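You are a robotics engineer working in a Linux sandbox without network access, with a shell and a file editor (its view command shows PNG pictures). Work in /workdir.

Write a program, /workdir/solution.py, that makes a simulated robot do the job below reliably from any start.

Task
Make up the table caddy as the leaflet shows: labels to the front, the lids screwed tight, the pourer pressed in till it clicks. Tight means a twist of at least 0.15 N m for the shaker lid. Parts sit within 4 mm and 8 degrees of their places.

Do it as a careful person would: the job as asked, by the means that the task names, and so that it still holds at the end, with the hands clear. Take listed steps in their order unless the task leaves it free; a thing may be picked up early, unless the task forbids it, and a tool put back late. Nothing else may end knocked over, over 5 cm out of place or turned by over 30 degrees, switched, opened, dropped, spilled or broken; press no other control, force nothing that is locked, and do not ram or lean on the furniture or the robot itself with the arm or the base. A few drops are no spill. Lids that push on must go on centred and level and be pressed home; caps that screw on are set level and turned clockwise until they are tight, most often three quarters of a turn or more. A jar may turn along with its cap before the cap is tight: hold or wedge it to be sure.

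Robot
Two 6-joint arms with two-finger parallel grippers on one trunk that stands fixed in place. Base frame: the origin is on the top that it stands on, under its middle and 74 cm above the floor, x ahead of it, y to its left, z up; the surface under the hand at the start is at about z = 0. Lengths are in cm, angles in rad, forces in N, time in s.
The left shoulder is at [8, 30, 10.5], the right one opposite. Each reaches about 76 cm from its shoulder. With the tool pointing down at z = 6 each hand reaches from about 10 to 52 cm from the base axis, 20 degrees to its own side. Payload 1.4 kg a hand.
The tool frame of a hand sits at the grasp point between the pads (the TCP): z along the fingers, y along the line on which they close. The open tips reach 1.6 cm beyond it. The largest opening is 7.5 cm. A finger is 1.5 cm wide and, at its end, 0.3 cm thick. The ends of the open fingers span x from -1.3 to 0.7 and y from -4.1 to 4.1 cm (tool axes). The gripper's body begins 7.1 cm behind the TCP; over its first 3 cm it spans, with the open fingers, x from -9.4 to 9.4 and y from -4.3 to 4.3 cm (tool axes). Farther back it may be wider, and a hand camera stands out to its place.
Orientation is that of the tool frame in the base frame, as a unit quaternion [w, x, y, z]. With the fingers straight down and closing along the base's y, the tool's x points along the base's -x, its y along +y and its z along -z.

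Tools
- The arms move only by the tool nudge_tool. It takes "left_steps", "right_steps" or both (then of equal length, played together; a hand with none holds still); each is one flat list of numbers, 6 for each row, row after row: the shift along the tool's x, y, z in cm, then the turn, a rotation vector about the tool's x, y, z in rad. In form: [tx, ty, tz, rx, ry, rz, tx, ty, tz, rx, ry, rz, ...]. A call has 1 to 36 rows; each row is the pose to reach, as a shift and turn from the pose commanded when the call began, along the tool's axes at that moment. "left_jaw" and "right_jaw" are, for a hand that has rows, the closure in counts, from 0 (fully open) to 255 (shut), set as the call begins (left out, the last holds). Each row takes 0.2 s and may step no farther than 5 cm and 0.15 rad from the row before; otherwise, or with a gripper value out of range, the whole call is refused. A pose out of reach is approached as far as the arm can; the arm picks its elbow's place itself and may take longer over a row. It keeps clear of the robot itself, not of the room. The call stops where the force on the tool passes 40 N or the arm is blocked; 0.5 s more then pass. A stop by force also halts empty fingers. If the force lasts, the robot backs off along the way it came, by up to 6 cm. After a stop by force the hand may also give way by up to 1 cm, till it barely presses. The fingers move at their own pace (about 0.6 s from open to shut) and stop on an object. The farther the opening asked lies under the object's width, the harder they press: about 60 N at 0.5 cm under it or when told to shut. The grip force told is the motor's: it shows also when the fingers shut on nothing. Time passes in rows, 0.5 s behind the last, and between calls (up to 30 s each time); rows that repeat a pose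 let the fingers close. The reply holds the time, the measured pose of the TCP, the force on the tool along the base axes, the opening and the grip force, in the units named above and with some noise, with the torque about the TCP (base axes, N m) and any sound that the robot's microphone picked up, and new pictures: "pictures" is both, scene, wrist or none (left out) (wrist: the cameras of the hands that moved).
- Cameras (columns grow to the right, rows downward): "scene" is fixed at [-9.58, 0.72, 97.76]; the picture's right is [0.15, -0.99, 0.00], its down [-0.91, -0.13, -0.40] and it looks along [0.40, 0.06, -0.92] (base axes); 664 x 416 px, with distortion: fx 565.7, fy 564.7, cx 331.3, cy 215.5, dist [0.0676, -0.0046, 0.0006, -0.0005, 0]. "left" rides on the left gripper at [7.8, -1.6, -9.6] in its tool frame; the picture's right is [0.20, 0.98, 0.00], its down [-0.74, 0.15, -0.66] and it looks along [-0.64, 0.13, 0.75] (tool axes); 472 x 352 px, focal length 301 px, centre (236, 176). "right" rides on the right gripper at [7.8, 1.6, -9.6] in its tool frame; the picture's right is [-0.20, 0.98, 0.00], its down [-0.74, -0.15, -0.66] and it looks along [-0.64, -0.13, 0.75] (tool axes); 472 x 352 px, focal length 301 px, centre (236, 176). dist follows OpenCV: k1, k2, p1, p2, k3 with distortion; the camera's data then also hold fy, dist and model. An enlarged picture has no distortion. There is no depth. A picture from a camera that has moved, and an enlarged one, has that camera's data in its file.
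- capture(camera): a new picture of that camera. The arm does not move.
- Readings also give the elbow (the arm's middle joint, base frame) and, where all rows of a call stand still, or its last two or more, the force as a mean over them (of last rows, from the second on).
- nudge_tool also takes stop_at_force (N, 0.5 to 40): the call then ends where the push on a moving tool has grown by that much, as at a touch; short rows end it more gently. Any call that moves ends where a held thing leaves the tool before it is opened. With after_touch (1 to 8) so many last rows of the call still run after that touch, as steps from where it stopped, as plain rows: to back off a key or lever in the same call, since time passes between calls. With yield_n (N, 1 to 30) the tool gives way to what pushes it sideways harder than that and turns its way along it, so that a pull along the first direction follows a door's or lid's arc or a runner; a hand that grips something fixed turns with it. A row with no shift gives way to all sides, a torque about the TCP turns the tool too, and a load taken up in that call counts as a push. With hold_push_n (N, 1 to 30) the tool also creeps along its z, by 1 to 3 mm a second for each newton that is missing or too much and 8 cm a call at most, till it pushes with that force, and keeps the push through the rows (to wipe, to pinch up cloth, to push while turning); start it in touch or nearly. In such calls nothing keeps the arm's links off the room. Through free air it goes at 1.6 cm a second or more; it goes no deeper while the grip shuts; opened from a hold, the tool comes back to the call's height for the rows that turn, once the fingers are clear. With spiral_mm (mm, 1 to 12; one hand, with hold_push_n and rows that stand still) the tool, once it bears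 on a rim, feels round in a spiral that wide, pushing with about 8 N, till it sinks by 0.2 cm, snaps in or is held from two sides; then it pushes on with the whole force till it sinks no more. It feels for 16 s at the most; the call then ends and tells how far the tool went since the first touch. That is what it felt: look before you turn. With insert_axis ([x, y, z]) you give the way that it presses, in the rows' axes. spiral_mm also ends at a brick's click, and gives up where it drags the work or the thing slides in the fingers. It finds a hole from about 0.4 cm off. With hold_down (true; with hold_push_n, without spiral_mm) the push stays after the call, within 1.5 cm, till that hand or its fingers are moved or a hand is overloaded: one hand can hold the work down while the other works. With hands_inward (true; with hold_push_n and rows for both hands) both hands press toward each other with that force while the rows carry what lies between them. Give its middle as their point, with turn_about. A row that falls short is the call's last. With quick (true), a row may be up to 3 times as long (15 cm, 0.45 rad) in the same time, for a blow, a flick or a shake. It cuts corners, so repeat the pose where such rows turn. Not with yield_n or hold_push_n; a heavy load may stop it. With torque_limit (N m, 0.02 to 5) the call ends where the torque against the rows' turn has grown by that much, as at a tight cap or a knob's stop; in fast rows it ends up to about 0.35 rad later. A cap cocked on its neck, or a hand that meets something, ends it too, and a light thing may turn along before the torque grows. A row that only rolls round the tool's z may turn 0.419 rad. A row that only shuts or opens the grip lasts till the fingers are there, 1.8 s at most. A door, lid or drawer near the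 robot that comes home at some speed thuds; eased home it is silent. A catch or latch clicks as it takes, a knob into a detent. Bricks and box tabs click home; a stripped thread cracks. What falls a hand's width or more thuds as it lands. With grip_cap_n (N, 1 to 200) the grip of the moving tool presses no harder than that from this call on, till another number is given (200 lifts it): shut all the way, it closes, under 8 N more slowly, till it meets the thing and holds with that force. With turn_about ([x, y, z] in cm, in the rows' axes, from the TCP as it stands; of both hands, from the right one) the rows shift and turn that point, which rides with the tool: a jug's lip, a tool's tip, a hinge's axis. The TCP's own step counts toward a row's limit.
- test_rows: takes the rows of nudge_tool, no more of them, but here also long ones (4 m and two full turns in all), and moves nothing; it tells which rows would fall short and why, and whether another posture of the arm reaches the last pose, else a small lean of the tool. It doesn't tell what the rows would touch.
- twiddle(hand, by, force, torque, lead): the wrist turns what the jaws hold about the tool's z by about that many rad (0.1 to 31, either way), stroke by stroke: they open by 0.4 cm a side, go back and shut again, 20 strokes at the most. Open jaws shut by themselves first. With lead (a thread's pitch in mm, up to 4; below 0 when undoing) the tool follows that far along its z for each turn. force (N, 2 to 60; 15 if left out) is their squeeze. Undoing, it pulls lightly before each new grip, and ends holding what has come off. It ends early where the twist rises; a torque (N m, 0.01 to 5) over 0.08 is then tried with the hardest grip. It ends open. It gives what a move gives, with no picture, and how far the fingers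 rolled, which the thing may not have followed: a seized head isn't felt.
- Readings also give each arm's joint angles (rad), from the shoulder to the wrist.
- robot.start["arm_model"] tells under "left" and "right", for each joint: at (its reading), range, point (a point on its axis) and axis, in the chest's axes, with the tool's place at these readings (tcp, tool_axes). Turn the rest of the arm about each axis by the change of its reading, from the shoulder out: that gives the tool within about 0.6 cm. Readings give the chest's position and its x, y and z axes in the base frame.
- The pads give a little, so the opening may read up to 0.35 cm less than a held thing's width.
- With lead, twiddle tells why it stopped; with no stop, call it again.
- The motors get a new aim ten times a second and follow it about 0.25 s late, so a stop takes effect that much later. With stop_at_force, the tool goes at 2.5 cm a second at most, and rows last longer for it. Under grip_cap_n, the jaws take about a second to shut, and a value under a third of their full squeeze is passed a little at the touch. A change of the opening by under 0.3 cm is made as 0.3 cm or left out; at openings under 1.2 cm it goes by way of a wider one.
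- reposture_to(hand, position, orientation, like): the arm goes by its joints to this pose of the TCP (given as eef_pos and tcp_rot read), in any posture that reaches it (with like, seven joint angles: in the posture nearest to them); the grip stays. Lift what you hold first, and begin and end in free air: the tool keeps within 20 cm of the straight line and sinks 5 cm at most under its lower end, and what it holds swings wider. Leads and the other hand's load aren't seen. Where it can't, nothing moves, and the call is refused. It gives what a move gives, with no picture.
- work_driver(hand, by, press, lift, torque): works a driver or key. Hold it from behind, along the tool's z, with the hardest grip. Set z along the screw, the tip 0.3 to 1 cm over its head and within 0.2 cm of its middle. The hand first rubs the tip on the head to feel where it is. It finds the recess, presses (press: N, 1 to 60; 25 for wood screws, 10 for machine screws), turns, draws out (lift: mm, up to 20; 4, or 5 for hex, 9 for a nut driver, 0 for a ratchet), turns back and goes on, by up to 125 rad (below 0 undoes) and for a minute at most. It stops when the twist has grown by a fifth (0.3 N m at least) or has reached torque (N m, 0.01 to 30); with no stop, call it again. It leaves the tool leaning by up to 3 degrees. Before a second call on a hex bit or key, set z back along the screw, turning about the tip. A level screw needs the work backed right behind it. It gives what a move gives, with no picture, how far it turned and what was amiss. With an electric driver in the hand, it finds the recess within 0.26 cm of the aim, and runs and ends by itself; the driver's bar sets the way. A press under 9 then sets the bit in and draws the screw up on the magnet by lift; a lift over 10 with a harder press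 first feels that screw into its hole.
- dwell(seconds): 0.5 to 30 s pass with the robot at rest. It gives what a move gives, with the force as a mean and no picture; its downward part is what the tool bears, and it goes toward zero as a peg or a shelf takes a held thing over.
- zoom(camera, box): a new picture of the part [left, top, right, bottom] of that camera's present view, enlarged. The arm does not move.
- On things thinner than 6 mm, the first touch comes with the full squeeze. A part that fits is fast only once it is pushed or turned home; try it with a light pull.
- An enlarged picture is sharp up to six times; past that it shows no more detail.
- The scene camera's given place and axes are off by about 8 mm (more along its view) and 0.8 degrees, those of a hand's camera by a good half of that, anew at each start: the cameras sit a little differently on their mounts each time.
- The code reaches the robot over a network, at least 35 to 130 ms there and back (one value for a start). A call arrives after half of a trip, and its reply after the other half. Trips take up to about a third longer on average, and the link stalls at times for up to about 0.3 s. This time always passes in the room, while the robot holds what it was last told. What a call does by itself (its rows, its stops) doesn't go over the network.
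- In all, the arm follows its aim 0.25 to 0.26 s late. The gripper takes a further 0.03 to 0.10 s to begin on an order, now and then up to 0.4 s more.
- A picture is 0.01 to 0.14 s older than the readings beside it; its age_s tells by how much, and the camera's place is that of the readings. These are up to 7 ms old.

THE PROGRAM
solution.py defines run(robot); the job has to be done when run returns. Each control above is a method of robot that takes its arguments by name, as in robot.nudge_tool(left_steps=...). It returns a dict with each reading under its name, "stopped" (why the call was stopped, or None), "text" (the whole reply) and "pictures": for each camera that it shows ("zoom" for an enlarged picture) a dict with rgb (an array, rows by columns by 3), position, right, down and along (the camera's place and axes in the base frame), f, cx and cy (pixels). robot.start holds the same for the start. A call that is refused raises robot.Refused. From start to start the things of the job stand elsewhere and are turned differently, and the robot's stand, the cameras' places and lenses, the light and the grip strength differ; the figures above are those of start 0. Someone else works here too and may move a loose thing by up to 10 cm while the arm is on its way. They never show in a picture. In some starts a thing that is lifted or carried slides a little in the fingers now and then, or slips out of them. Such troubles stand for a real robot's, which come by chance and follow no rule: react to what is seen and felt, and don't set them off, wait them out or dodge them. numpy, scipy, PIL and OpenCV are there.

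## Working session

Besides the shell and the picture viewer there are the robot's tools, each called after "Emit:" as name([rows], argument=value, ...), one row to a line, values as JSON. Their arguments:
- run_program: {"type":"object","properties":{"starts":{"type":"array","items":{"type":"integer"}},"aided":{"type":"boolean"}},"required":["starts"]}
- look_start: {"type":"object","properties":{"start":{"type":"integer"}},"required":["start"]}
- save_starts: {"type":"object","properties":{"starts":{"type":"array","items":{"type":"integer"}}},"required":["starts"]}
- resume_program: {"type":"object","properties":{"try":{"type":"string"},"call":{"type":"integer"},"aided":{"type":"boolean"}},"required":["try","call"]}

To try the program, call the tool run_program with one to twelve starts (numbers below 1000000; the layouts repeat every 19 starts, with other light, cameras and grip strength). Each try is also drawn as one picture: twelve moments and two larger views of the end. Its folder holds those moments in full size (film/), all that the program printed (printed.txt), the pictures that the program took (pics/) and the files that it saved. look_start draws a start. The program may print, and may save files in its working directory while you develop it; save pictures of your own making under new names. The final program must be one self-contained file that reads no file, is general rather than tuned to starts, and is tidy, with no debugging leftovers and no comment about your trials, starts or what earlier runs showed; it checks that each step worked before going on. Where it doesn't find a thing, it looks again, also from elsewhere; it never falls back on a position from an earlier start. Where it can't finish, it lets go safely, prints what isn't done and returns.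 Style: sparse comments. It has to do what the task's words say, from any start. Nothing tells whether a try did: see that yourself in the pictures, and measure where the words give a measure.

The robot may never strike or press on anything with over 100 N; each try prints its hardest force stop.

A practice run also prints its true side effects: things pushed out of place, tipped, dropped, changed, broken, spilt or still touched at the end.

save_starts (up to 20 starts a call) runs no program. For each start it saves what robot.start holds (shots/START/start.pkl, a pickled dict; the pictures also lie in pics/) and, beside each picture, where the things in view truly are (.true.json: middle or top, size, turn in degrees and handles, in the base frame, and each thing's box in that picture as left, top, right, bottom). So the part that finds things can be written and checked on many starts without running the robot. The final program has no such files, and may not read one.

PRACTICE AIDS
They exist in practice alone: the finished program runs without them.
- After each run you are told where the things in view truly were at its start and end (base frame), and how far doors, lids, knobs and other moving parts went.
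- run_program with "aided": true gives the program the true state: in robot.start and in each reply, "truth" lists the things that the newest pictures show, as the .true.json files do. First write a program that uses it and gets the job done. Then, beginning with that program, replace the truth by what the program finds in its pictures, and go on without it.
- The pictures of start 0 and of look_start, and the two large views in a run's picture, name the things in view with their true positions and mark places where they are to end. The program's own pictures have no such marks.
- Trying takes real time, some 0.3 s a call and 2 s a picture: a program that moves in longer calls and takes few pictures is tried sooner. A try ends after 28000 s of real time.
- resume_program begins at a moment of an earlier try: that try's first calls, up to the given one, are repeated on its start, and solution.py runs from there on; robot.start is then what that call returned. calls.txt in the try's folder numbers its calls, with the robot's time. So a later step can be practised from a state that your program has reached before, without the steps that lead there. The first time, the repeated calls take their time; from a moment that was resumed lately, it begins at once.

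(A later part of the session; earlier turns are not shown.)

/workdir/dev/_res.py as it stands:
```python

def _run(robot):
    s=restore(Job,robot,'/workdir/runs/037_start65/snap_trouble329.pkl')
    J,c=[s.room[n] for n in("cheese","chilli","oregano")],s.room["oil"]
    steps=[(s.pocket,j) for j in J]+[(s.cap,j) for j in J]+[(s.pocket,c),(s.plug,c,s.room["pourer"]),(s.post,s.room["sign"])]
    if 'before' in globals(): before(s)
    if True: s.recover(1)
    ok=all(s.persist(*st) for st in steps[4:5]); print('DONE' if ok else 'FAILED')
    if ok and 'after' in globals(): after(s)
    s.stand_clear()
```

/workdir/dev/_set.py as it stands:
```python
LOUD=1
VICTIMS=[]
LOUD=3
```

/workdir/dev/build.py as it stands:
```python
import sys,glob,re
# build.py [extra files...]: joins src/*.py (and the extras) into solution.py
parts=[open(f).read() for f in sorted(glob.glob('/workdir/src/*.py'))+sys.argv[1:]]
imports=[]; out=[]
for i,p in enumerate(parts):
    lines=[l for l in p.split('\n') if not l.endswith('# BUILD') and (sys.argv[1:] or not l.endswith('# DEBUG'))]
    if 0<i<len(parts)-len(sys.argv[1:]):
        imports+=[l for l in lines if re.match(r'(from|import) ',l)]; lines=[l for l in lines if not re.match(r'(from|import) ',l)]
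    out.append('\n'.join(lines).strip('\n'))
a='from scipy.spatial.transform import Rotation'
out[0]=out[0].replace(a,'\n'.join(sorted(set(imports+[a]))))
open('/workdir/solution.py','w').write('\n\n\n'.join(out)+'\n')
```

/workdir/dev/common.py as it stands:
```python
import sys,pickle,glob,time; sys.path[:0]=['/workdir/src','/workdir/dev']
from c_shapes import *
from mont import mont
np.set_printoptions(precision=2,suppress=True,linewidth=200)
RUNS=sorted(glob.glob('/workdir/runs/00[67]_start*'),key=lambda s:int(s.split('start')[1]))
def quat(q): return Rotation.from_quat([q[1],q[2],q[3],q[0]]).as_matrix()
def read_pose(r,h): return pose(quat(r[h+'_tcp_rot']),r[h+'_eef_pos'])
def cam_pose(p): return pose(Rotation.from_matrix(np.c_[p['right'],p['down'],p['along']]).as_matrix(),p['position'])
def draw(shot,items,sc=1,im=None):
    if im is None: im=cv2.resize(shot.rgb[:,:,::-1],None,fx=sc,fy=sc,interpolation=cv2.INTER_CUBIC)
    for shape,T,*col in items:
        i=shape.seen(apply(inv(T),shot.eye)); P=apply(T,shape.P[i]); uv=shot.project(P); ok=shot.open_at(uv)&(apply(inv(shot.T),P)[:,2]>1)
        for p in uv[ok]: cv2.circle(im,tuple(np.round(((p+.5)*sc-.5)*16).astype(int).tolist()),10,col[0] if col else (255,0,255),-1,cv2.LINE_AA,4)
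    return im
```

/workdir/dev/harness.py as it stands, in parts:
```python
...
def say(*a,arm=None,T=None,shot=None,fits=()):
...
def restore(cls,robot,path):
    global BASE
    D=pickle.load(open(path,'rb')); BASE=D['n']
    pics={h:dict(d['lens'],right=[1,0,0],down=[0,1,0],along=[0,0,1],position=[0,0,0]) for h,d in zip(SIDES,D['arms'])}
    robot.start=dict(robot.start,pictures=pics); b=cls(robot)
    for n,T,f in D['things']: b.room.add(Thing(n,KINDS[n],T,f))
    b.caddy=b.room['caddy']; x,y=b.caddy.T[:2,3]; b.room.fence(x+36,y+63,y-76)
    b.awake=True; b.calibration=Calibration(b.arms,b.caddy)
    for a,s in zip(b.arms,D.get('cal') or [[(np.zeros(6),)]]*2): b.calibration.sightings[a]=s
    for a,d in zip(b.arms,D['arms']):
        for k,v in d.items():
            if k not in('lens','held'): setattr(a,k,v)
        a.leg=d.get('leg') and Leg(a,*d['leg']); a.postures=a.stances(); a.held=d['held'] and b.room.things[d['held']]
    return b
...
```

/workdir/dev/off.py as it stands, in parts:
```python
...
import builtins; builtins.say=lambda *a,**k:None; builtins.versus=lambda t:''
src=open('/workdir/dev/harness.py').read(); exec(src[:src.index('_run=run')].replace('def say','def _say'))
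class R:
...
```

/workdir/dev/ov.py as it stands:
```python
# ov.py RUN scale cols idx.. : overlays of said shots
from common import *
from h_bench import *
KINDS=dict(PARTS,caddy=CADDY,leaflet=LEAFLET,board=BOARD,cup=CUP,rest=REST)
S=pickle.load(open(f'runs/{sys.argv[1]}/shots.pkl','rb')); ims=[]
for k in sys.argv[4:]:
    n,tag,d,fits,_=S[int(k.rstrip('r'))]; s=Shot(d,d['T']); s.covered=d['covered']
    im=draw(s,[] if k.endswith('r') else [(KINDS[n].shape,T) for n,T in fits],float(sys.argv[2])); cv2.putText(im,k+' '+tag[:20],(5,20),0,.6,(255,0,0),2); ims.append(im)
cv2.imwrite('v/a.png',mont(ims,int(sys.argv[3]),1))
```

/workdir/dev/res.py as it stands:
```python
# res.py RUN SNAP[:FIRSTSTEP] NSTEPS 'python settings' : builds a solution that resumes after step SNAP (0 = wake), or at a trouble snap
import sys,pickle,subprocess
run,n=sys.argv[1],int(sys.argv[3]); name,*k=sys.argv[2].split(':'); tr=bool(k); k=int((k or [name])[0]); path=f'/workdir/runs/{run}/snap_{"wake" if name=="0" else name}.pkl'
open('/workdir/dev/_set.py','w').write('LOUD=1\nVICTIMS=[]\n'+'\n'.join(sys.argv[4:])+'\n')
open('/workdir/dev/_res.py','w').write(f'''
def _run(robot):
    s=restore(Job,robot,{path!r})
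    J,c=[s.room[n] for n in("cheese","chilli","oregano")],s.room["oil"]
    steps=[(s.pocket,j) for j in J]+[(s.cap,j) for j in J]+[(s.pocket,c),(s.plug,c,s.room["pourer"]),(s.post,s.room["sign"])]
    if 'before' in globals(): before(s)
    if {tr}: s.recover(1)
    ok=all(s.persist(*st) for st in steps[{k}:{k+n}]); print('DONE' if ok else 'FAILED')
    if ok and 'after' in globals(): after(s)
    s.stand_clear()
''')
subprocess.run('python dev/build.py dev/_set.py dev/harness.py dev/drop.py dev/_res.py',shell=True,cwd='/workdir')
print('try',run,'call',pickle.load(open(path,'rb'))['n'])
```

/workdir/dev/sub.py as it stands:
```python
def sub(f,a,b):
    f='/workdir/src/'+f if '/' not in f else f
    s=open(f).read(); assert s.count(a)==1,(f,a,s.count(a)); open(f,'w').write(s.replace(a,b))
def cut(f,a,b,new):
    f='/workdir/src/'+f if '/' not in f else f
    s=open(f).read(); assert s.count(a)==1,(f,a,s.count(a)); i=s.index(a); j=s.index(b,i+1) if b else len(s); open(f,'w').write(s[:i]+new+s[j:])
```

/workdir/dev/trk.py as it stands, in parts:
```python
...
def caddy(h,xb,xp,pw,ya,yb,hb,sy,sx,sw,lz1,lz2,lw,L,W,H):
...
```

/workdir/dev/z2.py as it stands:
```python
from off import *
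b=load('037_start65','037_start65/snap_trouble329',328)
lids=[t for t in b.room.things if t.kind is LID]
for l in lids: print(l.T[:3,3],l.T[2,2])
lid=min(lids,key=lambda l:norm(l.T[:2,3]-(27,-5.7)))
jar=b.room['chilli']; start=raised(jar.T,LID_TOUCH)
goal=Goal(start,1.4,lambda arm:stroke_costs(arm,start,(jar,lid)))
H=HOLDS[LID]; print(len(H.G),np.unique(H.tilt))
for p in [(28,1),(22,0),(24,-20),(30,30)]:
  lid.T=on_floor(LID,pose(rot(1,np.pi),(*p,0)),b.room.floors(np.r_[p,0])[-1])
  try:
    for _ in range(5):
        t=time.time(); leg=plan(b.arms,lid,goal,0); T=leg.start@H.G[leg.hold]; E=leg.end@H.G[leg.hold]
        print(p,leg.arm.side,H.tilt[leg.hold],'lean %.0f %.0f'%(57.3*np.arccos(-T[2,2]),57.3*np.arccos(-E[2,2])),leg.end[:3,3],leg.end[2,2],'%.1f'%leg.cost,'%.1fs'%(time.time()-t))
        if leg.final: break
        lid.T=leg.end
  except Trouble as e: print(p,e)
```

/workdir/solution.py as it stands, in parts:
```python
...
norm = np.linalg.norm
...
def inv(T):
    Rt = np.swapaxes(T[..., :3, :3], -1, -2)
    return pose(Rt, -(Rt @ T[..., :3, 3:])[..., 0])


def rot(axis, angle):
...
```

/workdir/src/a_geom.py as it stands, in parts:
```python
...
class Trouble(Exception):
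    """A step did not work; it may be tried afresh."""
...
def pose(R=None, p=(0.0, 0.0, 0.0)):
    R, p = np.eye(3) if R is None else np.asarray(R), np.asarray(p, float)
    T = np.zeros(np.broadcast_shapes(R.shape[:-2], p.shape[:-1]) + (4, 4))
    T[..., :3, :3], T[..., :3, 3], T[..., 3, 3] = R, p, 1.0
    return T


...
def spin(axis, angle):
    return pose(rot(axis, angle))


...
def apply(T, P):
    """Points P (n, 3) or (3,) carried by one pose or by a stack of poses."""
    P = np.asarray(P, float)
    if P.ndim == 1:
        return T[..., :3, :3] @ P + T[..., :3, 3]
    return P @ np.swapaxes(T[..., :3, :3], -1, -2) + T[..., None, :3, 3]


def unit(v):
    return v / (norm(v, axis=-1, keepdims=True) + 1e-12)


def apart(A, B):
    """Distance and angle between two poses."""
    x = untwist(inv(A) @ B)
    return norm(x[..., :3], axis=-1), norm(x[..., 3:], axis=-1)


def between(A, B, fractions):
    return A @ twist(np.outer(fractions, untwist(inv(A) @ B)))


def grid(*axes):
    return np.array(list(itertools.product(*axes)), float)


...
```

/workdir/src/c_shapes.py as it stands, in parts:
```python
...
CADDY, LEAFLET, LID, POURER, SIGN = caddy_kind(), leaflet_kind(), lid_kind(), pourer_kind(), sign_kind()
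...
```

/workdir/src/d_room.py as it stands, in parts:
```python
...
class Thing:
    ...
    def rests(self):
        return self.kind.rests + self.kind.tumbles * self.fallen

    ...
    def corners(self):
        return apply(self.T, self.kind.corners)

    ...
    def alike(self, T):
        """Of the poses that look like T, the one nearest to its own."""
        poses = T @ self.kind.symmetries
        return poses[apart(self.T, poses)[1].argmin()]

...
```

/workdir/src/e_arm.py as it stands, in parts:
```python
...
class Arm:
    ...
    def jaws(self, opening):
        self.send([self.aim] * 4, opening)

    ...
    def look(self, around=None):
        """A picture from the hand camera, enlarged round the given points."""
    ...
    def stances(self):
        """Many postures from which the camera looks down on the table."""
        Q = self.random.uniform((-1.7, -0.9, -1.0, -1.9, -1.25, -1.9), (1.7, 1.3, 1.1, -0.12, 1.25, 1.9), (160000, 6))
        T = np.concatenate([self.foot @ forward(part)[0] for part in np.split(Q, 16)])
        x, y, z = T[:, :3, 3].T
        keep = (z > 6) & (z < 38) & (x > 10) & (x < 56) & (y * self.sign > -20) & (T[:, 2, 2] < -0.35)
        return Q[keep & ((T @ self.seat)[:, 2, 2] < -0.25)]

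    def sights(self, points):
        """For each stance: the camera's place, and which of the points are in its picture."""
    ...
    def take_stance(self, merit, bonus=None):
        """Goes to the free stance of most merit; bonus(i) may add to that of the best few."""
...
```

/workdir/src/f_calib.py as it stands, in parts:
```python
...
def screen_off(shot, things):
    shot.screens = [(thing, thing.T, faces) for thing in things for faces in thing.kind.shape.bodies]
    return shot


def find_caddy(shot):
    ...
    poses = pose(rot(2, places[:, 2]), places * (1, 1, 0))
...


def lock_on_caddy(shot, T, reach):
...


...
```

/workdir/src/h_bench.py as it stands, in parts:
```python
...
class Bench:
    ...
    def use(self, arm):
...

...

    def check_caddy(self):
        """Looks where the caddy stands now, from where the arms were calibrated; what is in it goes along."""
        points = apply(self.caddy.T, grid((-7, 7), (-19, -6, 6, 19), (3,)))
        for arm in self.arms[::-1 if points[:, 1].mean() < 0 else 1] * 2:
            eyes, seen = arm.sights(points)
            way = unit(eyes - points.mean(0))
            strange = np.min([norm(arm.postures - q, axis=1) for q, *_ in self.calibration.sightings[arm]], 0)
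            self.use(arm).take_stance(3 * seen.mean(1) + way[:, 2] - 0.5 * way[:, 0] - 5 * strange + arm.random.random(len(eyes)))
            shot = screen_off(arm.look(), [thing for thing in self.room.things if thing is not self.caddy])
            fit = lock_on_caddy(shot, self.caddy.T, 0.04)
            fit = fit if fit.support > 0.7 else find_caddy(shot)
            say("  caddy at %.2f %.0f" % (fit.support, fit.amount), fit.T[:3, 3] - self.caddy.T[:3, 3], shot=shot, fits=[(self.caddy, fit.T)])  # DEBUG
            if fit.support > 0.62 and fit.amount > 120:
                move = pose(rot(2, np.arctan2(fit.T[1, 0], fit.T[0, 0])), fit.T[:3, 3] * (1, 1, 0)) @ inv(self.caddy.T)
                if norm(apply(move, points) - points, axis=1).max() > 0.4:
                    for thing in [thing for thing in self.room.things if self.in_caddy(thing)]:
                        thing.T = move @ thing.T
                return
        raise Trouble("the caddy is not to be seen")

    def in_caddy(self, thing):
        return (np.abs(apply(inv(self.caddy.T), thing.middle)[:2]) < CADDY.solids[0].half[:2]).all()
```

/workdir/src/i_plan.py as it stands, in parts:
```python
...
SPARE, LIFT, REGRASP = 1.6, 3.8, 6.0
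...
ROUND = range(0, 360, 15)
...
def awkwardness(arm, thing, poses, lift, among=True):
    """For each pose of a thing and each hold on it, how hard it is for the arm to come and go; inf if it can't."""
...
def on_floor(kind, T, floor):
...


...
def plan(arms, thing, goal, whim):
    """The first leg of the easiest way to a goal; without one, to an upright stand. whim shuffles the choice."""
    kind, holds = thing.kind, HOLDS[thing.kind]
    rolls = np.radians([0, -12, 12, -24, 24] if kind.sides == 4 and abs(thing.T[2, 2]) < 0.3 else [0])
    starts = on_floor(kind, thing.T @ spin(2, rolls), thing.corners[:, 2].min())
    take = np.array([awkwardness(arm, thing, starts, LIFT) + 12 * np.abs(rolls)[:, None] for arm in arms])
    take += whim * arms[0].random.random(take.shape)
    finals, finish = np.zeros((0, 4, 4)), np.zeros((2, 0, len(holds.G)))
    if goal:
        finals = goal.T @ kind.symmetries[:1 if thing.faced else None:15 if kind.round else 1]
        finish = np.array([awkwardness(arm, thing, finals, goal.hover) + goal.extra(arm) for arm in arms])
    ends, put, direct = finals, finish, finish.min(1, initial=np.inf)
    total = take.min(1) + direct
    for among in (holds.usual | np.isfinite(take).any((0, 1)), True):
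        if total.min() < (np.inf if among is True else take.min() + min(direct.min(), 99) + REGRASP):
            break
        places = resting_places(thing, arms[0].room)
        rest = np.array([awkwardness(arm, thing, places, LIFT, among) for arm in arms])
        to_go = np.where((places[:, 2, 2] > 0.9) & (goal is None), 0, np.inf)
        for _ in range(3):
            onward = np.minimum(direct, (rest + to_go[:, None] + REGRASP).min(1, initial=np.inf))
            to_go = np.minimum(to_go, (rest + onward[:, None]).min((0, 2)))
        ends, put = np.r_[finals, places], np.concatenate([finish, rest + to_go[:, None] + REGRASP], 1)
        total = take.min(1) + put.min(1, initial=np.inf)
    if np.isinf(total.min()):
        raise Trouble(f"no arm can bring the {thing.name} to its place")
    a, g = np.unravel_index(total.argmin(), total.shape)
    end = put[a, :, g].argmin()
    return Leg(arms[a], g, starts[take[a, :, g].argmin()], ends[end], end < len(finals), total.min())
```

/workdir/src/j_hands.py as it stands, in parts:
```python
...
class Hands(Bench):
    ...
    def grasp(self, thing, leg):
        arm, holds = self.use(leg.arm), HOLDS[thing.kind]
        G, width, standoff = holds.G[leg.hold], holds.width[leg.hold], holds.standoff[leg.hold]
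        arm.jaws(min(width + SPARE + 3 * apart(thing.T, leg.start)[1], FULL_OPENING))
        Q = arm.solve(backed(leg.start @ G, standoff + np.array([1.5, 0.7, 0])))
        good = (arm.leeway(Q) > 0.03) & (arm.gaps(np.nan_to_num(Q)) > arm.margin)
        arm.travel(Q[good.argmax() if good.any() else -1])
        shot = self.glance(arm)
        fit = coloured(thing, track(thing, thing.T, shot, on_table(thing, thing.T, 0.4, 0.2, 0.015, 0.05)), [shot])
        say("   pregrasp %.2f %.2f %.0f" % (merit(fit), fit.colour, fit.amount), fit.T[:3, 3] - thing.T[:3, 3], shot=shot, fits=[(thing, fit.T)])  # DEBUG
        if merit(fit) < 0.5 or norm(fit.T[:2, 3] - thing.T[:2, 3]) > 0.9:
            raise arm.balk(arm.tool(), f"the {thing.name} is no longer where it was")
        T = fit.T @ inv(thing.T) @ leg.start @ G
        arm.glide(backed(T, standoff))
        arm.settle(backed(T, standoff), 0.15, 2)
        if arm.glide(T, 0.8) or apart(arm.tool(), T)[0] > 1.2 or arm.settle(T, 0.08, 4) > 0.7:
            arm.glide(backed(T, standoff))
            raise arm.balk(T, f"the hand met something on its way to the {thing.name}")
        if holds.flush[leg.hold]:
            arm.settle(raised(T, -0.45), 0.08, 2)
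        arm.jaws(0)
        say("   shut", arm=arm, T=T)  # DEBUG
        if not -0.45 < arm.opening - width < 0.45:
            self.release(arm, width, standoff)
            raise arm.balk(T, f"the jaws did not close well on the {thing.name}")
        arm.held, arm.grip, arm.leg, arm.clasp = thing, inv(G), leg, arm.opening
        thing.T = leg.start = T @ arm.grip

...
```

```bash
cd /workdir && export OMP_NUM_THREADS=1 && python - <<'E'
import sys; sys.path.insert(0,'/workdir/dev')
from sub import *
sub('i_plan.py','''    rolls = np.radians([0, -12, 12, -24, 24] if kind.sides == 4 and abs(thing.T[2, 2]) < 0.3 else [0])
    starts = on_floor(kind, thing.T @ spin(2, rolls), thing.corners[:, 2].min())
    take = np.array([awkwardness(arm, thing, starts, LIFT) + 12 * np.abs(rolls)[:, None] for arm in arms])
''','''    rolls = np.radians([0, -12, 12, -24, 24] if kind.sides == 4 and abs(thing.T[2, 2]) < 0.3 else [0])
    turns = np.radians(ROUND) if kind is LID and thing.fallen else rolls
    starts = on_floor(kind, thing.T @ spin(2, turns), thing.corners[:, 2].min())
    take = np.array([awkwardness(arm, thing, starts, LIFT) + 12 * np.abs(rolls)[:, None] for arm in arms])
''')
sub('j_hands.py','3 * apart(thing.T, leg.start)[1]','3 * apart(thing.T, thing.alike(leg.start))[1]')
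E
sed -i 's/^H=HOLDS\[LID\]; .*/H=HOLDS[LID]; lid.fallen=True; b.arms[0].held=None/' dev/z2.py; python dev/z2.py | cut -c1-150; python dev/res.py 037_start65 trouble329:4 1 LOUD=3
```

```text
[36.17 19.6   7.95] 0.9999815370193748
[30.67 40.23  0.79] 0.9999999975812836
[27.63 -3.14  5.82] 0.9579739376521733
(28, 1) left 135.0 lean 45 45 [24.16 13.89  2.16] 6.123233995736766e-17 29.9 30.2s
(28, 1) right 45.0 lean 45 30 [19.12 -2.2   0.56] 0.9659258262890683 13.5 32.6s
(28, 1) left 0.0 lean 15 0 [36.34 11.86  8.6 ] 0.9999999999999962 3.1 4.2s
(22, 0) left 135.0 lean 45 45 [24.16 13.89  2.16] 6.123233995736766e-17 29.9 29.9s
(22, 0) right 45.0 lean 45 30 [19.12 -2.2   0.56] 0.9659258262890683 13.5 32.6s
(22, 0) left 0.0 lean 15 0 [36.34 11.86  8.6 ] 0.9999999999999962 3.1 4.2s
(24, -20) left 135.0 lean 45 45 [24.16 13.89  2.16] 6.123233995736766e-17 29.6 28.4s
(24, -20) right 45.0 lean 45 30 [19.12 -2.2   0.56] 0.9659258262890683 13.5 32.1s
(24, -20) left 0.0 lean 15 0 [36.34 11.86  8.6 ] 0.9999999999999962 3.1 4.3s
(30, 30) left 135.0 lean 45 45 [24.16 13.89  2.16] 6.123233995736766e-17 29.9 28.4s
(30, 30) right 45.0 lean 45 30 [19.12 -2.2   0.56] 0.9659258262890683 13.5 32.0s
(30, 30) left 0.0 lean 15 0 [36.34 11.86  8.6 ] 0.9999999999999962 3.1 4.4s
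try 037_start65 call 328
```

Emit:
resume_program(try="037_start65", call=328, aided=true)

```text
start 65: the program ran to its end; ended at 1248 s after 203 calls; force stops 0; side effects: none; picture: runs/038_start65/film.png
truly, at the start (base frame, cm): cheese shaker middle [40.9, 29.7, 4.9], turned -36.0 degrees; chilli shaker middle [41.6, 41.7, 4.9], turned 47.0 degrees; oregano shaker middle [38.7, -12.3, 4.9], turned -107.0 degrees; oil cruet middle [41.4, -26.8, 7.1], turned 155.0 degrees; table number sign middle [31.8, -19.4, 8.4], turned -90.0 degrees; shaker lid middle [32.3, 32.0, 1.7], turned 134.0 degrees; shaker lid middle [30.7, 40.2, 1.7], turned -90.0 degrees; shaker lid middle [25.0, -13.8, 1.7], turned -77.0 degrees; oil pourer middle [24.8, -23.9, 4.1], turned -90.0 degrees; white parts board middle [36.7, 36.0, 0.4], turned -90.0 degrees; sign rest middle [31.8, -19.4, 2.6], turned -90.0 degrees; grey parts board middle [32.3, -19.4, 1.1], turned -90.0 degrees; napkin middle [36.2, -47.1, 1.6], its own corners [[40.2, -50.3, 0.1], [35.0, -56.2, 1.6], [25.8, -44.1, 0.1], [46.0, -34.5, 0.1]], 34% lying open; table caddy middle [37.7, 8.0, 2.5], turned -90.0 degrees; caddy leaflet middle [57.1, 1.6, 13.3], turned -90.0 degrees
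truly, at the end (base frame, cm): cheese shaker middle [36.2, 19.6, 5.1], turned -90.0 degrees; chilli shaker middle [36.4, 12.0, 5.1], turned -91.0 degrees; oregano shaker middle [36.4, 4.0, 5.1], turned -90.0 degrees; oil cruet middle [41.4, -26.8, 7.1], turned 155.0 degrees; table number sign middle [31.8, -19.4, 8.4], turned -90.0 degrees; shaker lid middle [36.2, 19.6, 8.9], turned -163.0 degrees; shaker lid middle [30.7, 40.2, 1.7], turned -90.0 degrees; shaker lid middle [24.7, 12.6, 2.2], turned 170.0 degrees; oil pourer middle [24.8, -23.9, 4.1], turned -90.0 degrees; napkin middle [36.2, -47.1, 1.6], its own corners [[40.2, -50.3, 0.1], [35.0, -56.2, 1.6], [25.8, -44.1, 0.1], [46.0, -34.5, 0.1]], 34% lying open; white parts board middle [36.7, 36.0, 0.4], turned -90.0 degrees; sign rest middle [31.8, -19.4, 2.6], turned -90.0 degrees; grey parts board middle [32.3, -19.4, 1.1], turned -90.0 degrees
0.04  0.04  0.06  0.04  0.52 -0.23] #33 chilli d[ 0.05 -0.06  0.09] t1/1 y1 faced
149    hold 0.75 0.76 111 [ 0.01  0.   -0.01 -0.12  0.07 -0.17] #34 chilli d[-0.1  -0.03 -0.03] t1/0 y1 faced
149    caddy 0.76 108 [ 0.11 -0.09 -0.   -0.09 -0.11 -0.11] #35 caddy d[ 0.03  0.01 -0.2 ] t0/0 y0
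149    poise F [-1.3, 0.2, -2.6] Mz 0.02 op 4.55 err [-0.35  0.28 -0.1 ] 0.9
154    hold 0.75 0.78 112 [-0.   -0.   -0.   -0.13  0.01 -0.07] #36 chilli d[-0.05  0.05 -0.04] t0/1 y1 faced
154    caddy 0.77 103 [ 0.19 -0.05  0.02 -0.14 -0.18 -0.21] #37 caddy d[ 0.11  0.05 -0.19] t0/0 y0
154    poise F [1.1, 0.3, -0.9] Mz 0.04 op 4.55 err [-0.14 -0.08 -0.11] 0.4
160    over F [-0.2, 1.1, -1.0] Mz 0.01 op 4.55 err [-0.07  0.02 -0.07] 0.1
161    lower F [2.2, -0.5, -0.6] Mz 0.04 op 4.55 err [ 0.22 -0.13  0.38] 0.6
162    lower F [0.1, -0.6, 4.7] Mz 0.05 op 4.55 err [ 0.12 -0.1   0.65] 1.4
169    over F [-1.1, 0.2, -1.8] Mz -0.01 op 4.55 err [ 0.09 -0.02  0.03] 0.5
170    lower F [-0.9, -0.2, -1.0] Mz 0.02 op 4.55 err [ 0.09 -0.02  0.19] 0.3
171    lower F [-0.1, 0.0, -0.5] Mz -0.03 op 4.55 err [-0.01  0.03  0.1 ] 0.3
172    lower F [0.1, -0.3, -0.9] Mz 0.0 op 4.55 err [-0.04  0.04 -0.21] 0.3
173    lower F [0.1, -0.2, -1.7] Mz -0.03 op 4.55 err [-0.07  0.01  0.01] 0.2
174    lower F [0.0, -0.1, -1.2] Mz 0.01 op 4.55 err [-0.03 -0.03  0.09] 0.3
175    lower F [0.2, -0.2, -0.6] Mz 0.0 op 4.55 err [-0.03  0.02 -0.06] 0.1
176    lower F [-0.9, 0.6, 0.5] Mz 0.02 op 4.55 err [-0.03  0.04 -0.01] 0.4
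177    lower F [-0.6, -0.9, 3.3] Mz 0.08 op 4.55 err [-0.06  0.08  0.39] 0.3
182    measure chilli 1 0.76 0.63 132 0.80 #38 chilli d[-0.02  0.04  0.  ] t0/0 y0
182    marks [0.86  nan  nan  nan]
185    measure chilli 2 0.80 0.62 252 0.83 #39 chilli d[-0.05  0.03  0.  ] t0/0 y1 faced
185  pocketed chilli d[-0.05  0.03  0.  ] t0/0 y1 faced
setback: can't multiply sequence by non-int of type 'numpy.bool'
188   rests:645 < examine:1321 < make_out:1345 < measure:1569 < inspect:1582
193   caddy at 0.81 366 [-0.11  0.02 -0.15] #40 caddy d[-0.16  0.1  -0.35] t1/0 y1
195    measure chilli 1 0.75 0.62 131 0.80 #41 chilli d[-0.05 -0.03  0.  ] t0/0 y1
195    marks [0.89  nan  nan  nan]
198    measure chilli 2 0.79 0.62 255 0.82 #42 chilli d[-0.04  0.1   0.  ] t0/0 y1 faced
198  pocketed chilli d[-0.04  0.1   0.  ] t0/0 y1 faced
setback: can't multiply sequence by non-int of type 'numpy.bool'
201   rests:645 < examine:1321 < make_out:1345 < measure:1569 < inspect:1582
FAILED
calls 204 cpu 105 MB 354
```

```bash
cd /workdir && python - <<'E'
import sys; sys.path.insert(0,'/workdir/dev')
from sub import *
sub('d_room.py','return self.kind.rests + self.kind.tumbles * self.fallen','return self.kind.rests + (self.kind.tumbles if self.fallen else [])')
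E
sed -n 1,75p runs/038_start65/lines.txt | cut -c1-150 | grep -v -E "lower|marks"
```

```text
13    seek lid 0.63 0.51 201 0.64 [28.  0.  2.] 0.61 0.47 250 0.68 [28. -0.  3.] 0.43 0.22 148 0.89 [ 35. -18.   3.]
15    measure lid 1 0.79 0.69 88 0.78 #0 lid d[-0.06 -0.07  0.  ] t180/180 y0
18    measure lid 2 0.85 0.70 176 0.83 #1 lid d[-0.08 -0.07  0.  ] t180/180 y0
18  truly [('er lid', [36.2, 19.6, 8.9], 0), ('er lid', [30.7, 40.2, 1.7], 0), ('er lid', [28.2, 1.1, 0.9], 180)] lid d[-0.08 -0.07  0.  ] t180/180 y0
20   caddy at 0.80 377 [ 0.04 -0.29 -0.02] #2 caddy d[ 0.03 -0.3  -0.22] t1/0 y0
22    measure lid 1 0.78 0.70 88 0.73 #3 lid d[-0.12 -0.08  0.  ] t180/180 y0
25    measure lid 2 0.85 0.70 176 0.84 #4 lid d[-0.1  -0.07  0.  ] t180/180 y0
25  leg lid d[-0.1  -0.07  0.  ] t180/180 y0 left tilt 135 w4.4 cost 29.9 [24.16 13.89  2.16]
29    pregrasp 0.66 0.20 103 [ 0.01  0.06 -0.32] #5 lid d[-0.08 -0.01 -0.32] t180/180 y0
37    shut F [-0.5, -0.6, 0.7] Mz -0.01 op 4.22 err [ 0.15 -0.1  -0.43] 0.2
39    hold 0.64 0.00 70 [-0.29  0.02 -0.35 -0.53  1.01  0.53] #6 lid d[ 0.05 -0.09 -0.35] t178/179 y0
41    hold 0.59 0.00 68 [ 0.05  0.02 -0.07 -0.05 -0.17  0.05] #7 lid d[-0.15 -0.07 -0.08] t91/91 y0
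41    poise F [-0.1, -1.1, -0.8] Mz 0.02 op 4.22 err [-0.15  0.12 -0.1 ] 1.1
51   rests:645 < examine:1321 < make_out:1345 < measure:1569 < inspect:1582
snap trouble52 call 379 MB 354
56   caddy at 0.77 288 [ 0.53 -0.17  0.39] #8 BAD caddy d[ 0.5  -0.16  0.19] t0/0 y0
58    measure chilli 1 0.72 0.59 110 0.79 #9 chilli d[ 0.2  -0.26  0.  ] t0/0 y1
61    measure chilli 2 0.78 0.62 230 0.82 #10 chilli d[ 0.03 -0.02  0.  ] t0/0 y1 faced
61  pocketed chilli d[ 0.03 -0.02  0.  ] t0/0 y1 faced
64   rests:645 < examine:1321 < make_out:1345 < measure:1569 < inspect:1582
snap trouble65 call 392 MB 354
69   caddy at 0.66 226 [-0.58  1.4  -0.1 ] #11 BAD caddy d[-0.07  1.22 -0.3 ] t0/0 y0
72    measure oil 1 0.72 0.59 168 0.68 #12 oil d[0.03 0.11 0.  ] t0/0 y-0
74    measure oil 2 0.71 0.60 327 0.52 #13 oil d[0.03 0.04 0.  ] t0/0 y0
76    measure oil 3 0.71 0.61 481 0.50 #14 oil d[0.06 0.06 0.  ] t0/0 y-0
79    measure lid 1 0.84 0.77 71 0.79 #15 lid d[-0.15  0.17  0.  ] t0/0 y0
81    measure lid 2 0.91 0.77 145 0.87 #16 lid d[-0.15  0.12  0.  ] t0/0 y0
83   rests:645 < examine:1321 < make_out:1345 < measure:1569 < inspect:1582
snap trouble84 call 411 MB 354
88   caddy at 0.79 199 [ 0.08 -1.19  0.01] #17 caddy d[ 0.02  0.04 -0.19] t1/0 y0
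90    measure chilli 1 0.76 0.63 135 0.76 #18 chilli d[-0.07 -0.14  0.  ] t0/0 y0
93    measure chilli 2 0.78 0.61 253 0.81 #19 chilli d[-0.13 -0.02  0.  ] t0/0 y0 faced
93  pocketed chilli d[-0.13 -0.02  0.  ] t0/0 y0 faced
96   rests:645 < examine:1321 < make_out:1345 < measure:1569 < inspect:1582
snap trouble97 call 424 MB 354
101   caddy at 0.70 217 [-0.16 -1.4  -0.1 ] #20 BAD caddy d[-0.14 -1.37 -0.3 ] t0/0 y0
103    measure chilli 1 0.83 0.69 123 0.83 #21 chilli d[-0.04 -0.09  0.  ] t0/0 y1
105    measure chilli 2 0.81 0.64 226 0.83 #22 chilli d[-0.03 -0.08  0.  ] t0/0 y1 faced
105  pocketed chilli d[-0.03 -0.08  0.  ] t0/0 y1 faced
105   pocket:2043 < cap:2047 < persist:2231
snap trouble106 call 433 MB 354
111   caddy at 0.46 225 [ 3.84  1.84 -0.49] #23 BAD caddy d[ 3.36  0.57 -0.71] t8/0 y-1
114   caddy at 0.76 346 [0.09 1.46 0.11] #24 caddy d[-0.06  0.08 -0.09] t0/0 y1
116    measure oil 1 0.82 0.66 168 0.88 #25 BAD oil d[ 0.06 -0.08  0.  ] t0/0 y180 faced
118    measure oil 2 0.80 0.63 337 0.79 #26 BAD oil d[ 0.04 -0.    0.  ] t0/0 y180 faced
121    measure lid 1 0.85 0.77 85 0.79 #27 lid d[-0.23  0.12  0.  ] t0/0 y0
123    measure lid 2 0.92 0.77 159 0.87 #28 lid d[-0.2   0.08  0.  ] t0/0 y0
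125   rests:645 < examine:1321 < make_out:1345 < measure:1569 < inspect:1582
snap trouble126 call 453 MB 354
130   caddy at 0.80 359 [-0.14 -0.08 -0.08] #29 caddy d[-0.19  0.01 -0.28] t1/0 y0
132    measure chilli 1 0.73 0.56 145 0.90 #30 BAD chilli d[-0.51  0.01  0.83] t22/0 y-180 faced
134    measure chilli 2 0.80 0.64 251 0.79 #31 chilli d[ 0.05 -0.02  0.  ] t0/0 y0 faced
134  leg chilli d[ 0.05 -0.02  0.  ] t0/0 y0 faced left tilt -30 w4.6 cost 2.7 final
137    pregrasp 0.77 0.80 127 [-0.18  0.01 -0.05] #32 chilli d[-0.13 -0.03 -0.05] t0/0 y0 faced
145    shut F [0.0, -1.1, -0.2] Mz -0.02 op 4.55 err [ 0.09 -0.05  0.17] 0.3
147    hold 0.76 0.77 112 [ 0.04  0.04  0.06  0.04  0.52 -0.23] #33 chilli d[ 0.05 -0.06  0.09] t1/1 y1 faced
149    hold 0.75 0.76 111 [ 0.01  0.   -0.01 -0.12  0.07 -0.17] #34 chilli d[-0.1  -0.03 -0.03] t1/0 y1 faced
149    caddy 0.76 108 [ 0.11 -0.09 -0.   -0.09 -0.11 -0.11] #35 caddy d[ 0.03  0.01 -0.2 ] t0/0 y0
149    poise F [-1.3, 0.2, -2.6] Mz 0.02 op 4.55 err [-0.35  0.28 -0.1 ] 0.9
154    hold 0.75 0.78 112 [-0.   -0.   -0.   -0.13  0.01 -0.07] #36 chilli d[-0.05  0.05 -0.04] t0/1 y1 faced
154    caddy 0.77 103 [ 0.19 -0.05  0.02 -0.14 -0.18 -0.21] #37 caddy d[ 0.11  0.05 -0.19] t0/0 y0
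154    poise F [1.1, 0.3, -0.9] Mz 0.04 op 4.55 err [-0.14 -0.08 -0.11] 0.4
160    over F [-0.2, 1.1, -1.0] Mz 0.01 op 4.55 err [-0.07  0.02 -0.07] 0.1
```

```bash
cd /workdir && export OMP_NUM_THREADS=1 && python dev/ov.py 038_start65 1.3 2 8 11 20 23
```

```text
(no output)
```

View /workdir/v/a.png

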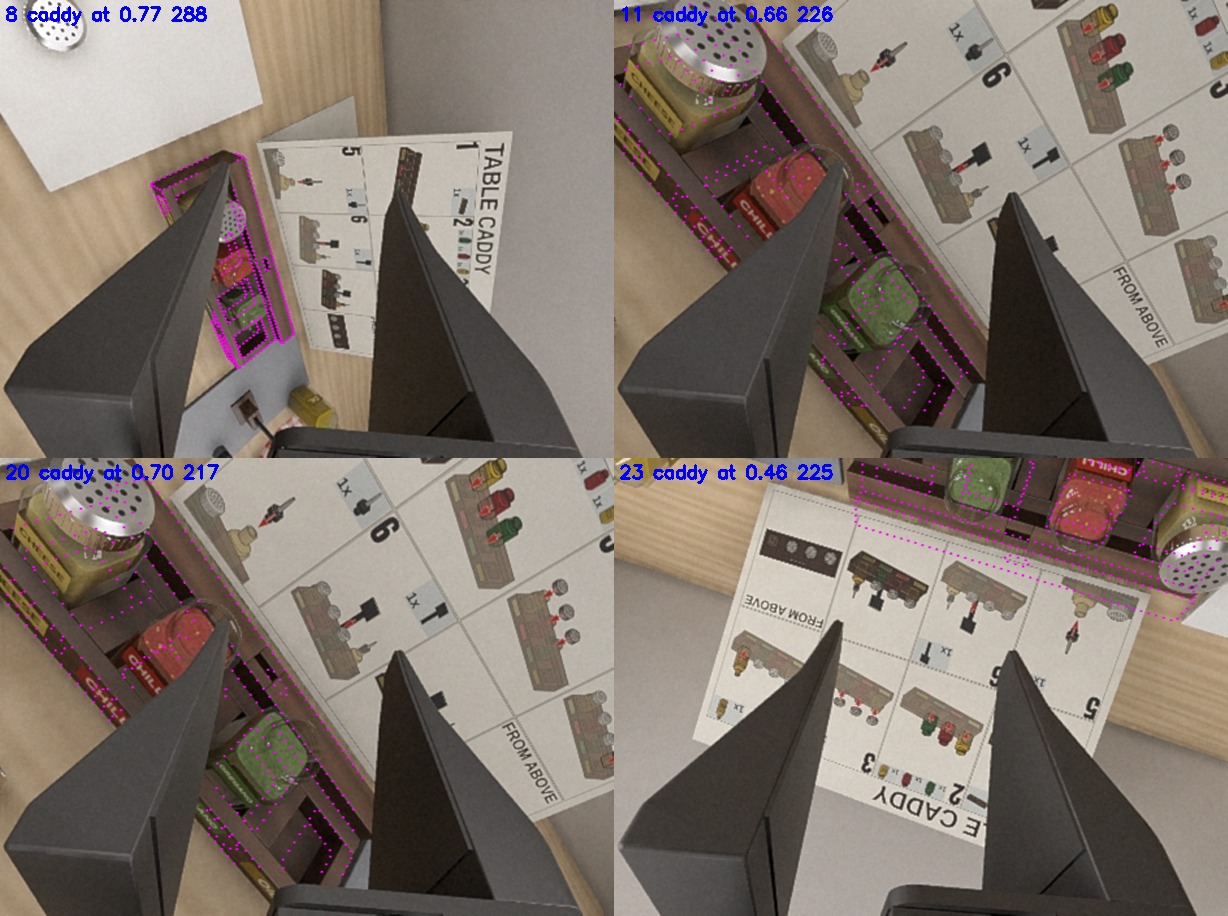

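```bash
cd /workdir && python - <<'E'
import sys; sys.path.insert(0,'/workdir/dev')
from sub import *
cut('h_bench.py','    def check_caddy(self):','    def in_caddy','''    def check_caddy(self):
        """Looks where the caddy stands now. If two looks agree that it has moved, what is in it goes along."""
        points, moves = apply(self.caddy.T, grid((-5, 5), (-16, -6, 6, 16), (3,))), []
        for arm in self.arms[::-1 if points[:, 1].mean() < 0 else 1] * 3:
            self.use(arm).jaws(0)
            eyes, seen = arm.sights(points)
            way = unit(eyes - points.mean(0))
            strange = np.min([norm(arm.postures - q, axis=1) for q, *_ in self.calibration.sightings[arm]], 0)
            arm.take_stance(3 * seen.mean(1) + way[:, 2] - 0.5 * way[:, 0] - 5 * strange + arm.random.random(len(eyes)))
            shot = screen_off(arm.look(), [thing for thing in self.room.things if thing is not self.caddy])
            fit = lock_on_caddy(shot, self.caddy.T, 0.04)
            fit = fit if fit.support > 0.7 else find_caddy(shot)
            say("  caddy at %.2f %.0f" % (fit.support, fit.amount), fit.T[:3, 3] - self.caddy.T[:3, 3], shot=shot, fits=[(self.caddy, fit.T)])  # DEBUG
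            if fit.support < 0.62 or fit.amount < 120:
                continue
            move = pose(rot(2, np.arctan2(fit.T[1, 0], fit.T[0, 0])), fit.T[:3, 3] * (1, 1, 0)) @ inv(self.caddy.T)
            if norm(apply(move, points) - points, axis=1).max() < 0.4:
                return
            for earlier in moves:
                if norm(apply(move, points) - apply(earlier, points), axis=1).max() < 0.7:
                    for thing in [thing for thing in self.room.things if self.in_caddy(thing)]:
                        thing.T = between(earlier, move, [0.5])[0] @ thing.T
                    return
            moves.append(move)
        raise Trouble("the caddy is not to be seen")

''')
sub('/workdir/dev/harness.py',"a.postures=a.stances();","a.random=np.random.default_rng(0); a.postures=a.stances();")
E
python dev/res.py 037_start65 trouble329:4 1 LOUD=1
```

```text
try 037_start65 call 328
```

Emit:
resume_program(try="037_start65", call=328, aided=true)

```text
start 65: the program ran to its end; ended at 1278 s after 200 calls; force stops 0; side effects: none; picture: runs/039_start65/film.png
truly, at the start (base frame, cm): cheese shaker middle [40.9, 29.7, 4.9], turned -36.0 degrees; chilli shaker middle [41.6, 41.7, 4.9], turned 47.0 degrees; oregano shaker middle [38.7, -12.3, 4.9], turned -107.0 degrees; oil cruet middle [41.4, -26.8, 7.1], turned 155.0 degrees; table number sign middle [31.8, -19.4, 8.4], turned -90.0 degrees; shaker lid middle [32.3, 32.0, 1.7], turned 134.0 degrees; shaker lid middle [30.7, 40.2, 1.7], turned -90.0 degrees; shaker lid middle [25.0, -13.8, 1.7], turned -77.0 degrees; oil pourer middle [24.8, -23.9, 4.1], turned -90.0 degrees; white parts board middle [36.7, 36.0, 0.4], turned -90.0 degrees; sign rest middle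 [31.8, -19.4, 2.6], turned -90.0 degrees; grey parts board middle [32.3, -19.4, 1.1], turned -90.0 degrees; napkin middle [36.2, -47.1, 1.6], its own corners [[40.2, -50.3, 0.1], [35.0, -56.2, 1.6], [25.8, -44.1, 0.1], [46.0, -34.5, 0.1]], 34% lying open; table caddy middle [37.7, 8.0, 2.5], turned -90.0 degrees; caddy leaflet middle [57.1, 1.6, 13.3], turned -90.0 degrees
truly, at the end (base frame, cm): cheese shaker middle [36.2, 19.6, 5.1], turned -90.0 degrees; chilli shaker middle [36.3, 11.8, 5.1], turned -91.0 degrees; oregano shaker middle [36.4, 4.0, 5.1], turned -90.0 degrees; oil cruet middle [41.4, -26.8, 7.1], turned 155.0 degrees; table number sign middle [31.8, -19.4, 8.4], turned -90.0 degrees; shaker lid middle [36.2, 19.6, 8.9], turned -163.0 degrees; shaker lid middle [30.7, 40.2, 1.7], turned -90.0 degrees; shaker lid middle [36.3, 11.8, 8.9], turned -95.0 degrees; oil pourer middle [24.8, -23.9, 4.1], turned -90.0 degrees; napkin middle [36.2, -47.1, 1.6], its own corners [[40.2, -50.3, 0.1], [35.0, -56.2, 1.6], [25.8, -44.1, 0.1], [46.0, -34.5, 0.1]], 34% lying open; white parts board middle [36.7, 36.0, 0.4], turned -90.0 degrees; sign rest middle [31.8, -19.4, 2.6], turned -90.0 degrees; grey parts board middle [32.3, -19.4, 1.1], turned -90.0 degrees
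19  truly [('er lid', [36.2, 19.6, 8.9], 0), ('er lid', [30.7, 40.2, 1.7], 0), ('er lid', [28.2, 1.1, 0.9], 180)] lid d[-0.06 -0.03  0.  ] t180/180 y0
28  leg lid d[-0.09 -0.02  0.  ] t180/180 y0 left tilt 135 w4.4 cost 29.9 [24.16 13.89  2.16]
55  leg lid d[-0.05 -0.12  0.  ] t180/180 y0 left tilt 135 w4.4 cost 29.9 [24.16 13.89  2.16]
89  leg lid d[-0.1  -0.13 -0.04] t90/90 y0 right tilt 45 w4.4 cost 13.5 [19.12 -2.2   0.56]
118  leg lid d[-0.06 -0.09  0.  ] t0/0 y0 left tilt 0 w4.4 cost 4.1 final
198  capped 12.8 lid d[-0.01 -0.03  0.04] t0/0 y0 chilli d[0.04 0.06 0.  ] t0/0 y2 faced [ 0.01 -0.03  6.91]
DONE
calls 201 cpu 133 MB 412
```

```bash
cd /workdir && sed -n 8,62p runs/039_start65/lines.txt | cut -c1-140 | grep -v -E "marks"
```

```text
28  leg lid d[-0.09 -0.02  0.  ] t180/180 y0 left tilt 135 w4.4 cost 29.9 [24.16 13.89  2.16]
32    pregrasp 0.68 0.26 103 [-0.02  0.01 -0.4 ] #5 BAD lid d[-0.12 -0.   -0.4 ] t179/180 y0
40    shut F [0.1, -0.5, 2.6] Mz 0.03 op 4.22 err [ 0.02  0.06 -0.42] 0.3
42    hold 0.64 0.00 70 [-0.32  0.04 -0.28 -0.46  1.1   0.45] #6 lid d[ 0.04 -0.   -0.36] t178/178 y0
44    hold 0.60 0.00 70 [ 0.03  0.01 -0.05 -0.02 -0.2   0.02] #7 lid d[-0.09 -0.05 -0.13] t91/91 y0
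44    poise F [-0.9, -0.8, 0.9] Mz 0.03 op 4.22 err [-0.1   0.04  0.06] 1.0
46    lower F [-2.2, -0.9, 0.8] Mz 0.01 op 4.22 err [-0.05 -0.03 -0.03] 0.4
47    lower F [-0.9, 0.2, 0.0] Mz 0.02 op 4.22 err [0.09 0.01 0.09] 0.2
48    lower F [-0.9, -0.2, 3.1] Mz 0.01 op 4.22 err [ 0.13 -0.15  0.44] 1.0
53    measure lid 1 0.75 0.66 88 0.71 #8 lid d[-0.09 -0.05  0.  ] t180/180 y0
55    measure lid 2 0.84 0.68 176 0.85 #9 lid d[-0.05 -0.12  0.  ] t180/180 y0
55  leg lid d[-0.05 -0.12  0.  ] t180/180 y0 left tilt 135 w4.4 cost 29.9 [24.16 13.89  2.16]
58    pregrasp 0.65 0.25 102 [-0.36  0.09 -0.09] #10 BAD lid d[-0.4  -0.03 -0.09] t179/180 y0
68    shut F [0.8, 0.0, 1.5] Mz 0.04 op 4.19 err [-0.01  0.02 -0.51] 0.3
70    hold 0.58 0.00 70 [-0.37 -0.03 -0.25 -0.1  -0.42  0.11] #11 lid d[-0.15 -0.19 -0.15] t179/179 y0
72    hold 0.59 0.00 72 [-0.05  0.02  0.07 -0.06  1.73  0.05] #12 lid d[-0.14 -0.07 -0.05] t89/89 y0
72    poise F [-0.5, 0.2, 0.8] Mz -0.03 op 4.19 err [-0.2  -0.04 -0.19] 1.5
75    hold 0.56 0.00 72 [-0.01  0.    0.01  0.08 -0.18 -0.08] #13 lid d[-0.05 -0.06 -0.1 ] t90/91 y0
75    poise F [-0.6, 0.6, -1.2] Mz 0.01 op 4.19 err [ 0.06  0.03 -0.02] 0.3
77    lower F [0.1, 0.1, 0.8] Mz 0.02 op 4.19 err [-0.08  0.06 -0.08] 0.6
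78    lower F [0.4, 1.4, 0.7] Mz 0.0 op 4.19 err [ 0.06 -0.03  0.02] 0.2
79    lower F [-0.8, -0.6, 2.2] Mz -0.01 op 4.19 err [ 0.15 -0.07  0.3 ] 0.5
80    lower F [1.5, 2.8, 5.8] Mz -0.01 op 4.19 err [ 0.12 -0.23  0.65] 1.3
85    measure lid 1 0.56 0.70 59 0.00 #14 lid d[-0.12 -0.12 -0.04] t90/90 y0
87    measure lid 2 0.63 0.68 147 0.04 #15 lid d[-0.05 -0.19 -0.03] t90/90 y0
89    measure lid 3 0.72 0.69 248 0.26 #16 lid d[-0.1  -0.13 -0.04] t90/90 y0
89  leg lid d[-0.1  -0.13 -0.04] t90/90 y0 right tilt 45 w4.4 cost 13.5 [19.12 -2.2   0.56]
93    pregrasp 0.59 0.00 86 [-0.06  0.09 -0.12] #17 lid d[-0.16 -0.05 -0.16] t90/90 y0
101    shut F [0.7, 1.2, -0.4] Mz -0.02 op 4.22 err [-0.01 -0.08 -0.06] 0.3
103    hold 0.77 0.68 58 [-0.12  0.05  0.03  0.14  2.02  0.15] #18 lid d[-0.02  0.   -0.14] t87/90 y0
105    hold 0.82 0.86 56 [-0.01  0.02  0.02  0.15  0.82  0.15] #19 lid d[-0.05  0.02 -0.11] t15/18 y0
105    poise F [1.6, 0.9, -0.2] Mz 0.0 op 4.22 err [-0.07  0.07 -0.14] 0.5
107    lower F [0.6, 0.4, 0.7] Mz -0.01 op 4.22 err [ 0.04 -0.07 -0.11] 0.2
108    lower F [-0.2, -0.3, 0.4] Mz 0.05 op 4.22 err [ 0.07 -0.03  0.05] 0.3
109    lower F [0.8, -0.9, 2.3] Mz 0.0 op 4.22 err [0.02 0.1  0.38] 0.6
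110    lower F [-0.8, -3.0, 5.4] Mz 0.01 op 4.22 err [-0.04  0.15  0.69] 1.0
115    measure lid 1 0.78 0.68 88 0.79 #20 lid d[-0.07 -0.11  0.  ] t0/0 y0
118    measure lid 2 0.89 0.73 176 0.88 #21 lid d[-0.06 -0.09  0.  ] t0/0 y0
118  leg lid d[-0.06 -0.09  0.  ] t0/0 y0 left tilt 0 w4.4 cost 4.1 final
121    pregrasp 0.78 0.84 87 [ 0.1  -0.17 -0.12] #22 lid d[ 0.04 -0.25 -0.12] t0/0 y0
129    shut F [-0.6, -0.4, 0.7] Mz -0.02 op 4.26 err [-0.14  0.18 -0.14] 0.5
131    hold 0.73 0.82 62 [ 0.02  0.04 -0.05  0.05  0.38  0.  ] #23 lid d[ 0.04 -0.16 -0.26] t0/0 y0
134    hold 0.81 0.83 62 [ 0.   -0.01  0.02  0.02  0.08  0.  ] #24 lid d[-0.04 -0.1  -0.36] t0/1 y0
134    spot 0.68 84 [-0.06 -0.04 -0.09] #25 chilli d[-0.11 -0.09 -0.09] t0/0 y1 faced
134    poise F [1.8, 0.3, 1.0] Mz -0.01 op 4.26 err [-0.24 -0.1   0.17] 0.5
138    hold 0.82 0.82 62 [ 0.01 -0.   -0.02 -0.07 -0.19  0.  ] #26 lid d[-0.04  0.02 -0.35] t1/1 y0
138    spot 0.66 85 [ 0.05  0.07 -0.07] #27 chilli d[-0.    0.02 -0.07] t0/0 y1 faced
138    poise F [-1.2, 0.3, -0.5] Mz -0.01 op 4.26 err [-0.13 -0.09 -0.04] 0.4
149    seat F [0.6, -1.5, -0.3] Mz -0.02 op 4.26 err [-0.12  0.06  0.35] 0.4
150    seat F [-1.7, 0.4, -0.2] Mz 0.02 op 4.26 err [ 0.01 -0.03  0.09] 0.4
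151    seat F [1.1, -0.5, 1.7] Mz 0.02 op 4.26 err [-0.07  0.02 -0.22] 0.2
152    turn 40 0.06 F [0.2, 0.9, 1.7] Mz 0.08 op 4.26 err [-0.08 -0.02 -0.23] 0.5
153    turn 76 0.13 F [-0.1, -0.5, 1.7] Mz 0.07 op 4.26 err [-0.12  0.04 -0.27] 0.4
154    turn 104 0.18 F [1.2, -0.6, 1.7] Mz -0.01 op 4.26 err [-0.11  0.01 -0.25] 0.3
162    turn 36 0.06 F [0.5, 0.1, 0.3] Mz 0.02 op 4.26 err [ 0.01 -0.06  0.09] 1.2
```

```bash
cd /workdir; for s in 64 66; do grep -n -E "INJECT| truly|snap" runs/037_start$s/lines.txt | cut -c1-170 | head -24; done; export OMP_NUM_THREADS=1; python - <<'E'
import cv2,numpy as np
a=[cv2.imread(f'/workdir/runs/037_start{s}/film.png')[600:,:640] for s in (64,66)]
cv2.imwrite('/workdir/v/a.png',np.hstack(a))
E
```

```text
10:snap wake call 74 MB 486
37:snap 1 call 114 MB 486
48:135  INJECT chilli [47.  22.6  9.7] bottom 5.4
50:snap trouble138 call 137 MB 486
52:149  truly [('shaker', [43.2, 28.3, 3.1], 90)] chilli d[-0.25  0.19 -0.18] t90/90 y0
99:snap 2 call 231 MB 637
127:snap 3 call 273 MB 637
163:snap 4 call 352 MB 637
200:snap 5 call 427 MB 637
235:snap 6 call 500 MB 637
244:517  INJECT oil [ 52.9 -32.6  10. ] bottom 7.2
246:snap trouble520 call 519 MB 637
248:532  truly [(' cruet', [52.7, -35.3, 2.7], 99)] BAD oil d[ 0.31  0.02 -0.7 ] t98/99 y0
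255:snap trouble539 call 538 MB 653
266:snap trouble560 call 559 MB 653
271:snap trouble569 call 568 MB 653
276:snap trouble578 call 577 MB 653
287:snap trouble599 call 598 MB 653
292:snap trouble608 call 607 MB 653
297:snap trouble617 call 616 MB 653
10:snap wake call 82 MB 537
34:snap 1 call 116 MB 539
76:193  INJECT chilli [28.3 14.1  8.9] bottom 4.5
78:snap trouble196 call 195 MB 539
80:208  truly [('shaker', [26.5, 12.9, 4.1], 0)] chilli d[ 0.14 -0.05  0.07] t0/0 y-0
106:snap 2 call 248 MB 585
115:263  INJECT oregano [ 45.2 -10.6  10.1] bottom 6.0
117:snap trouble266 call 265 MB 585
121:281  truly [('shaker', [45.4, -4.5, 2.3], 90)] oregano d[ 0.24  0.25 -0.02] t90/90 y0
136:snap trouble298 call 297 MB 586
177:snap trouble355 call 354 MB 586
192:snap trouble374 call 373 MB 586
207:snap trouble393 call 392 MB 586
246:snap trouble450 call 449 MB 586
261:snap trouble469 call 468 MB 586
276:snap trouble488 call 487 MB 586
```

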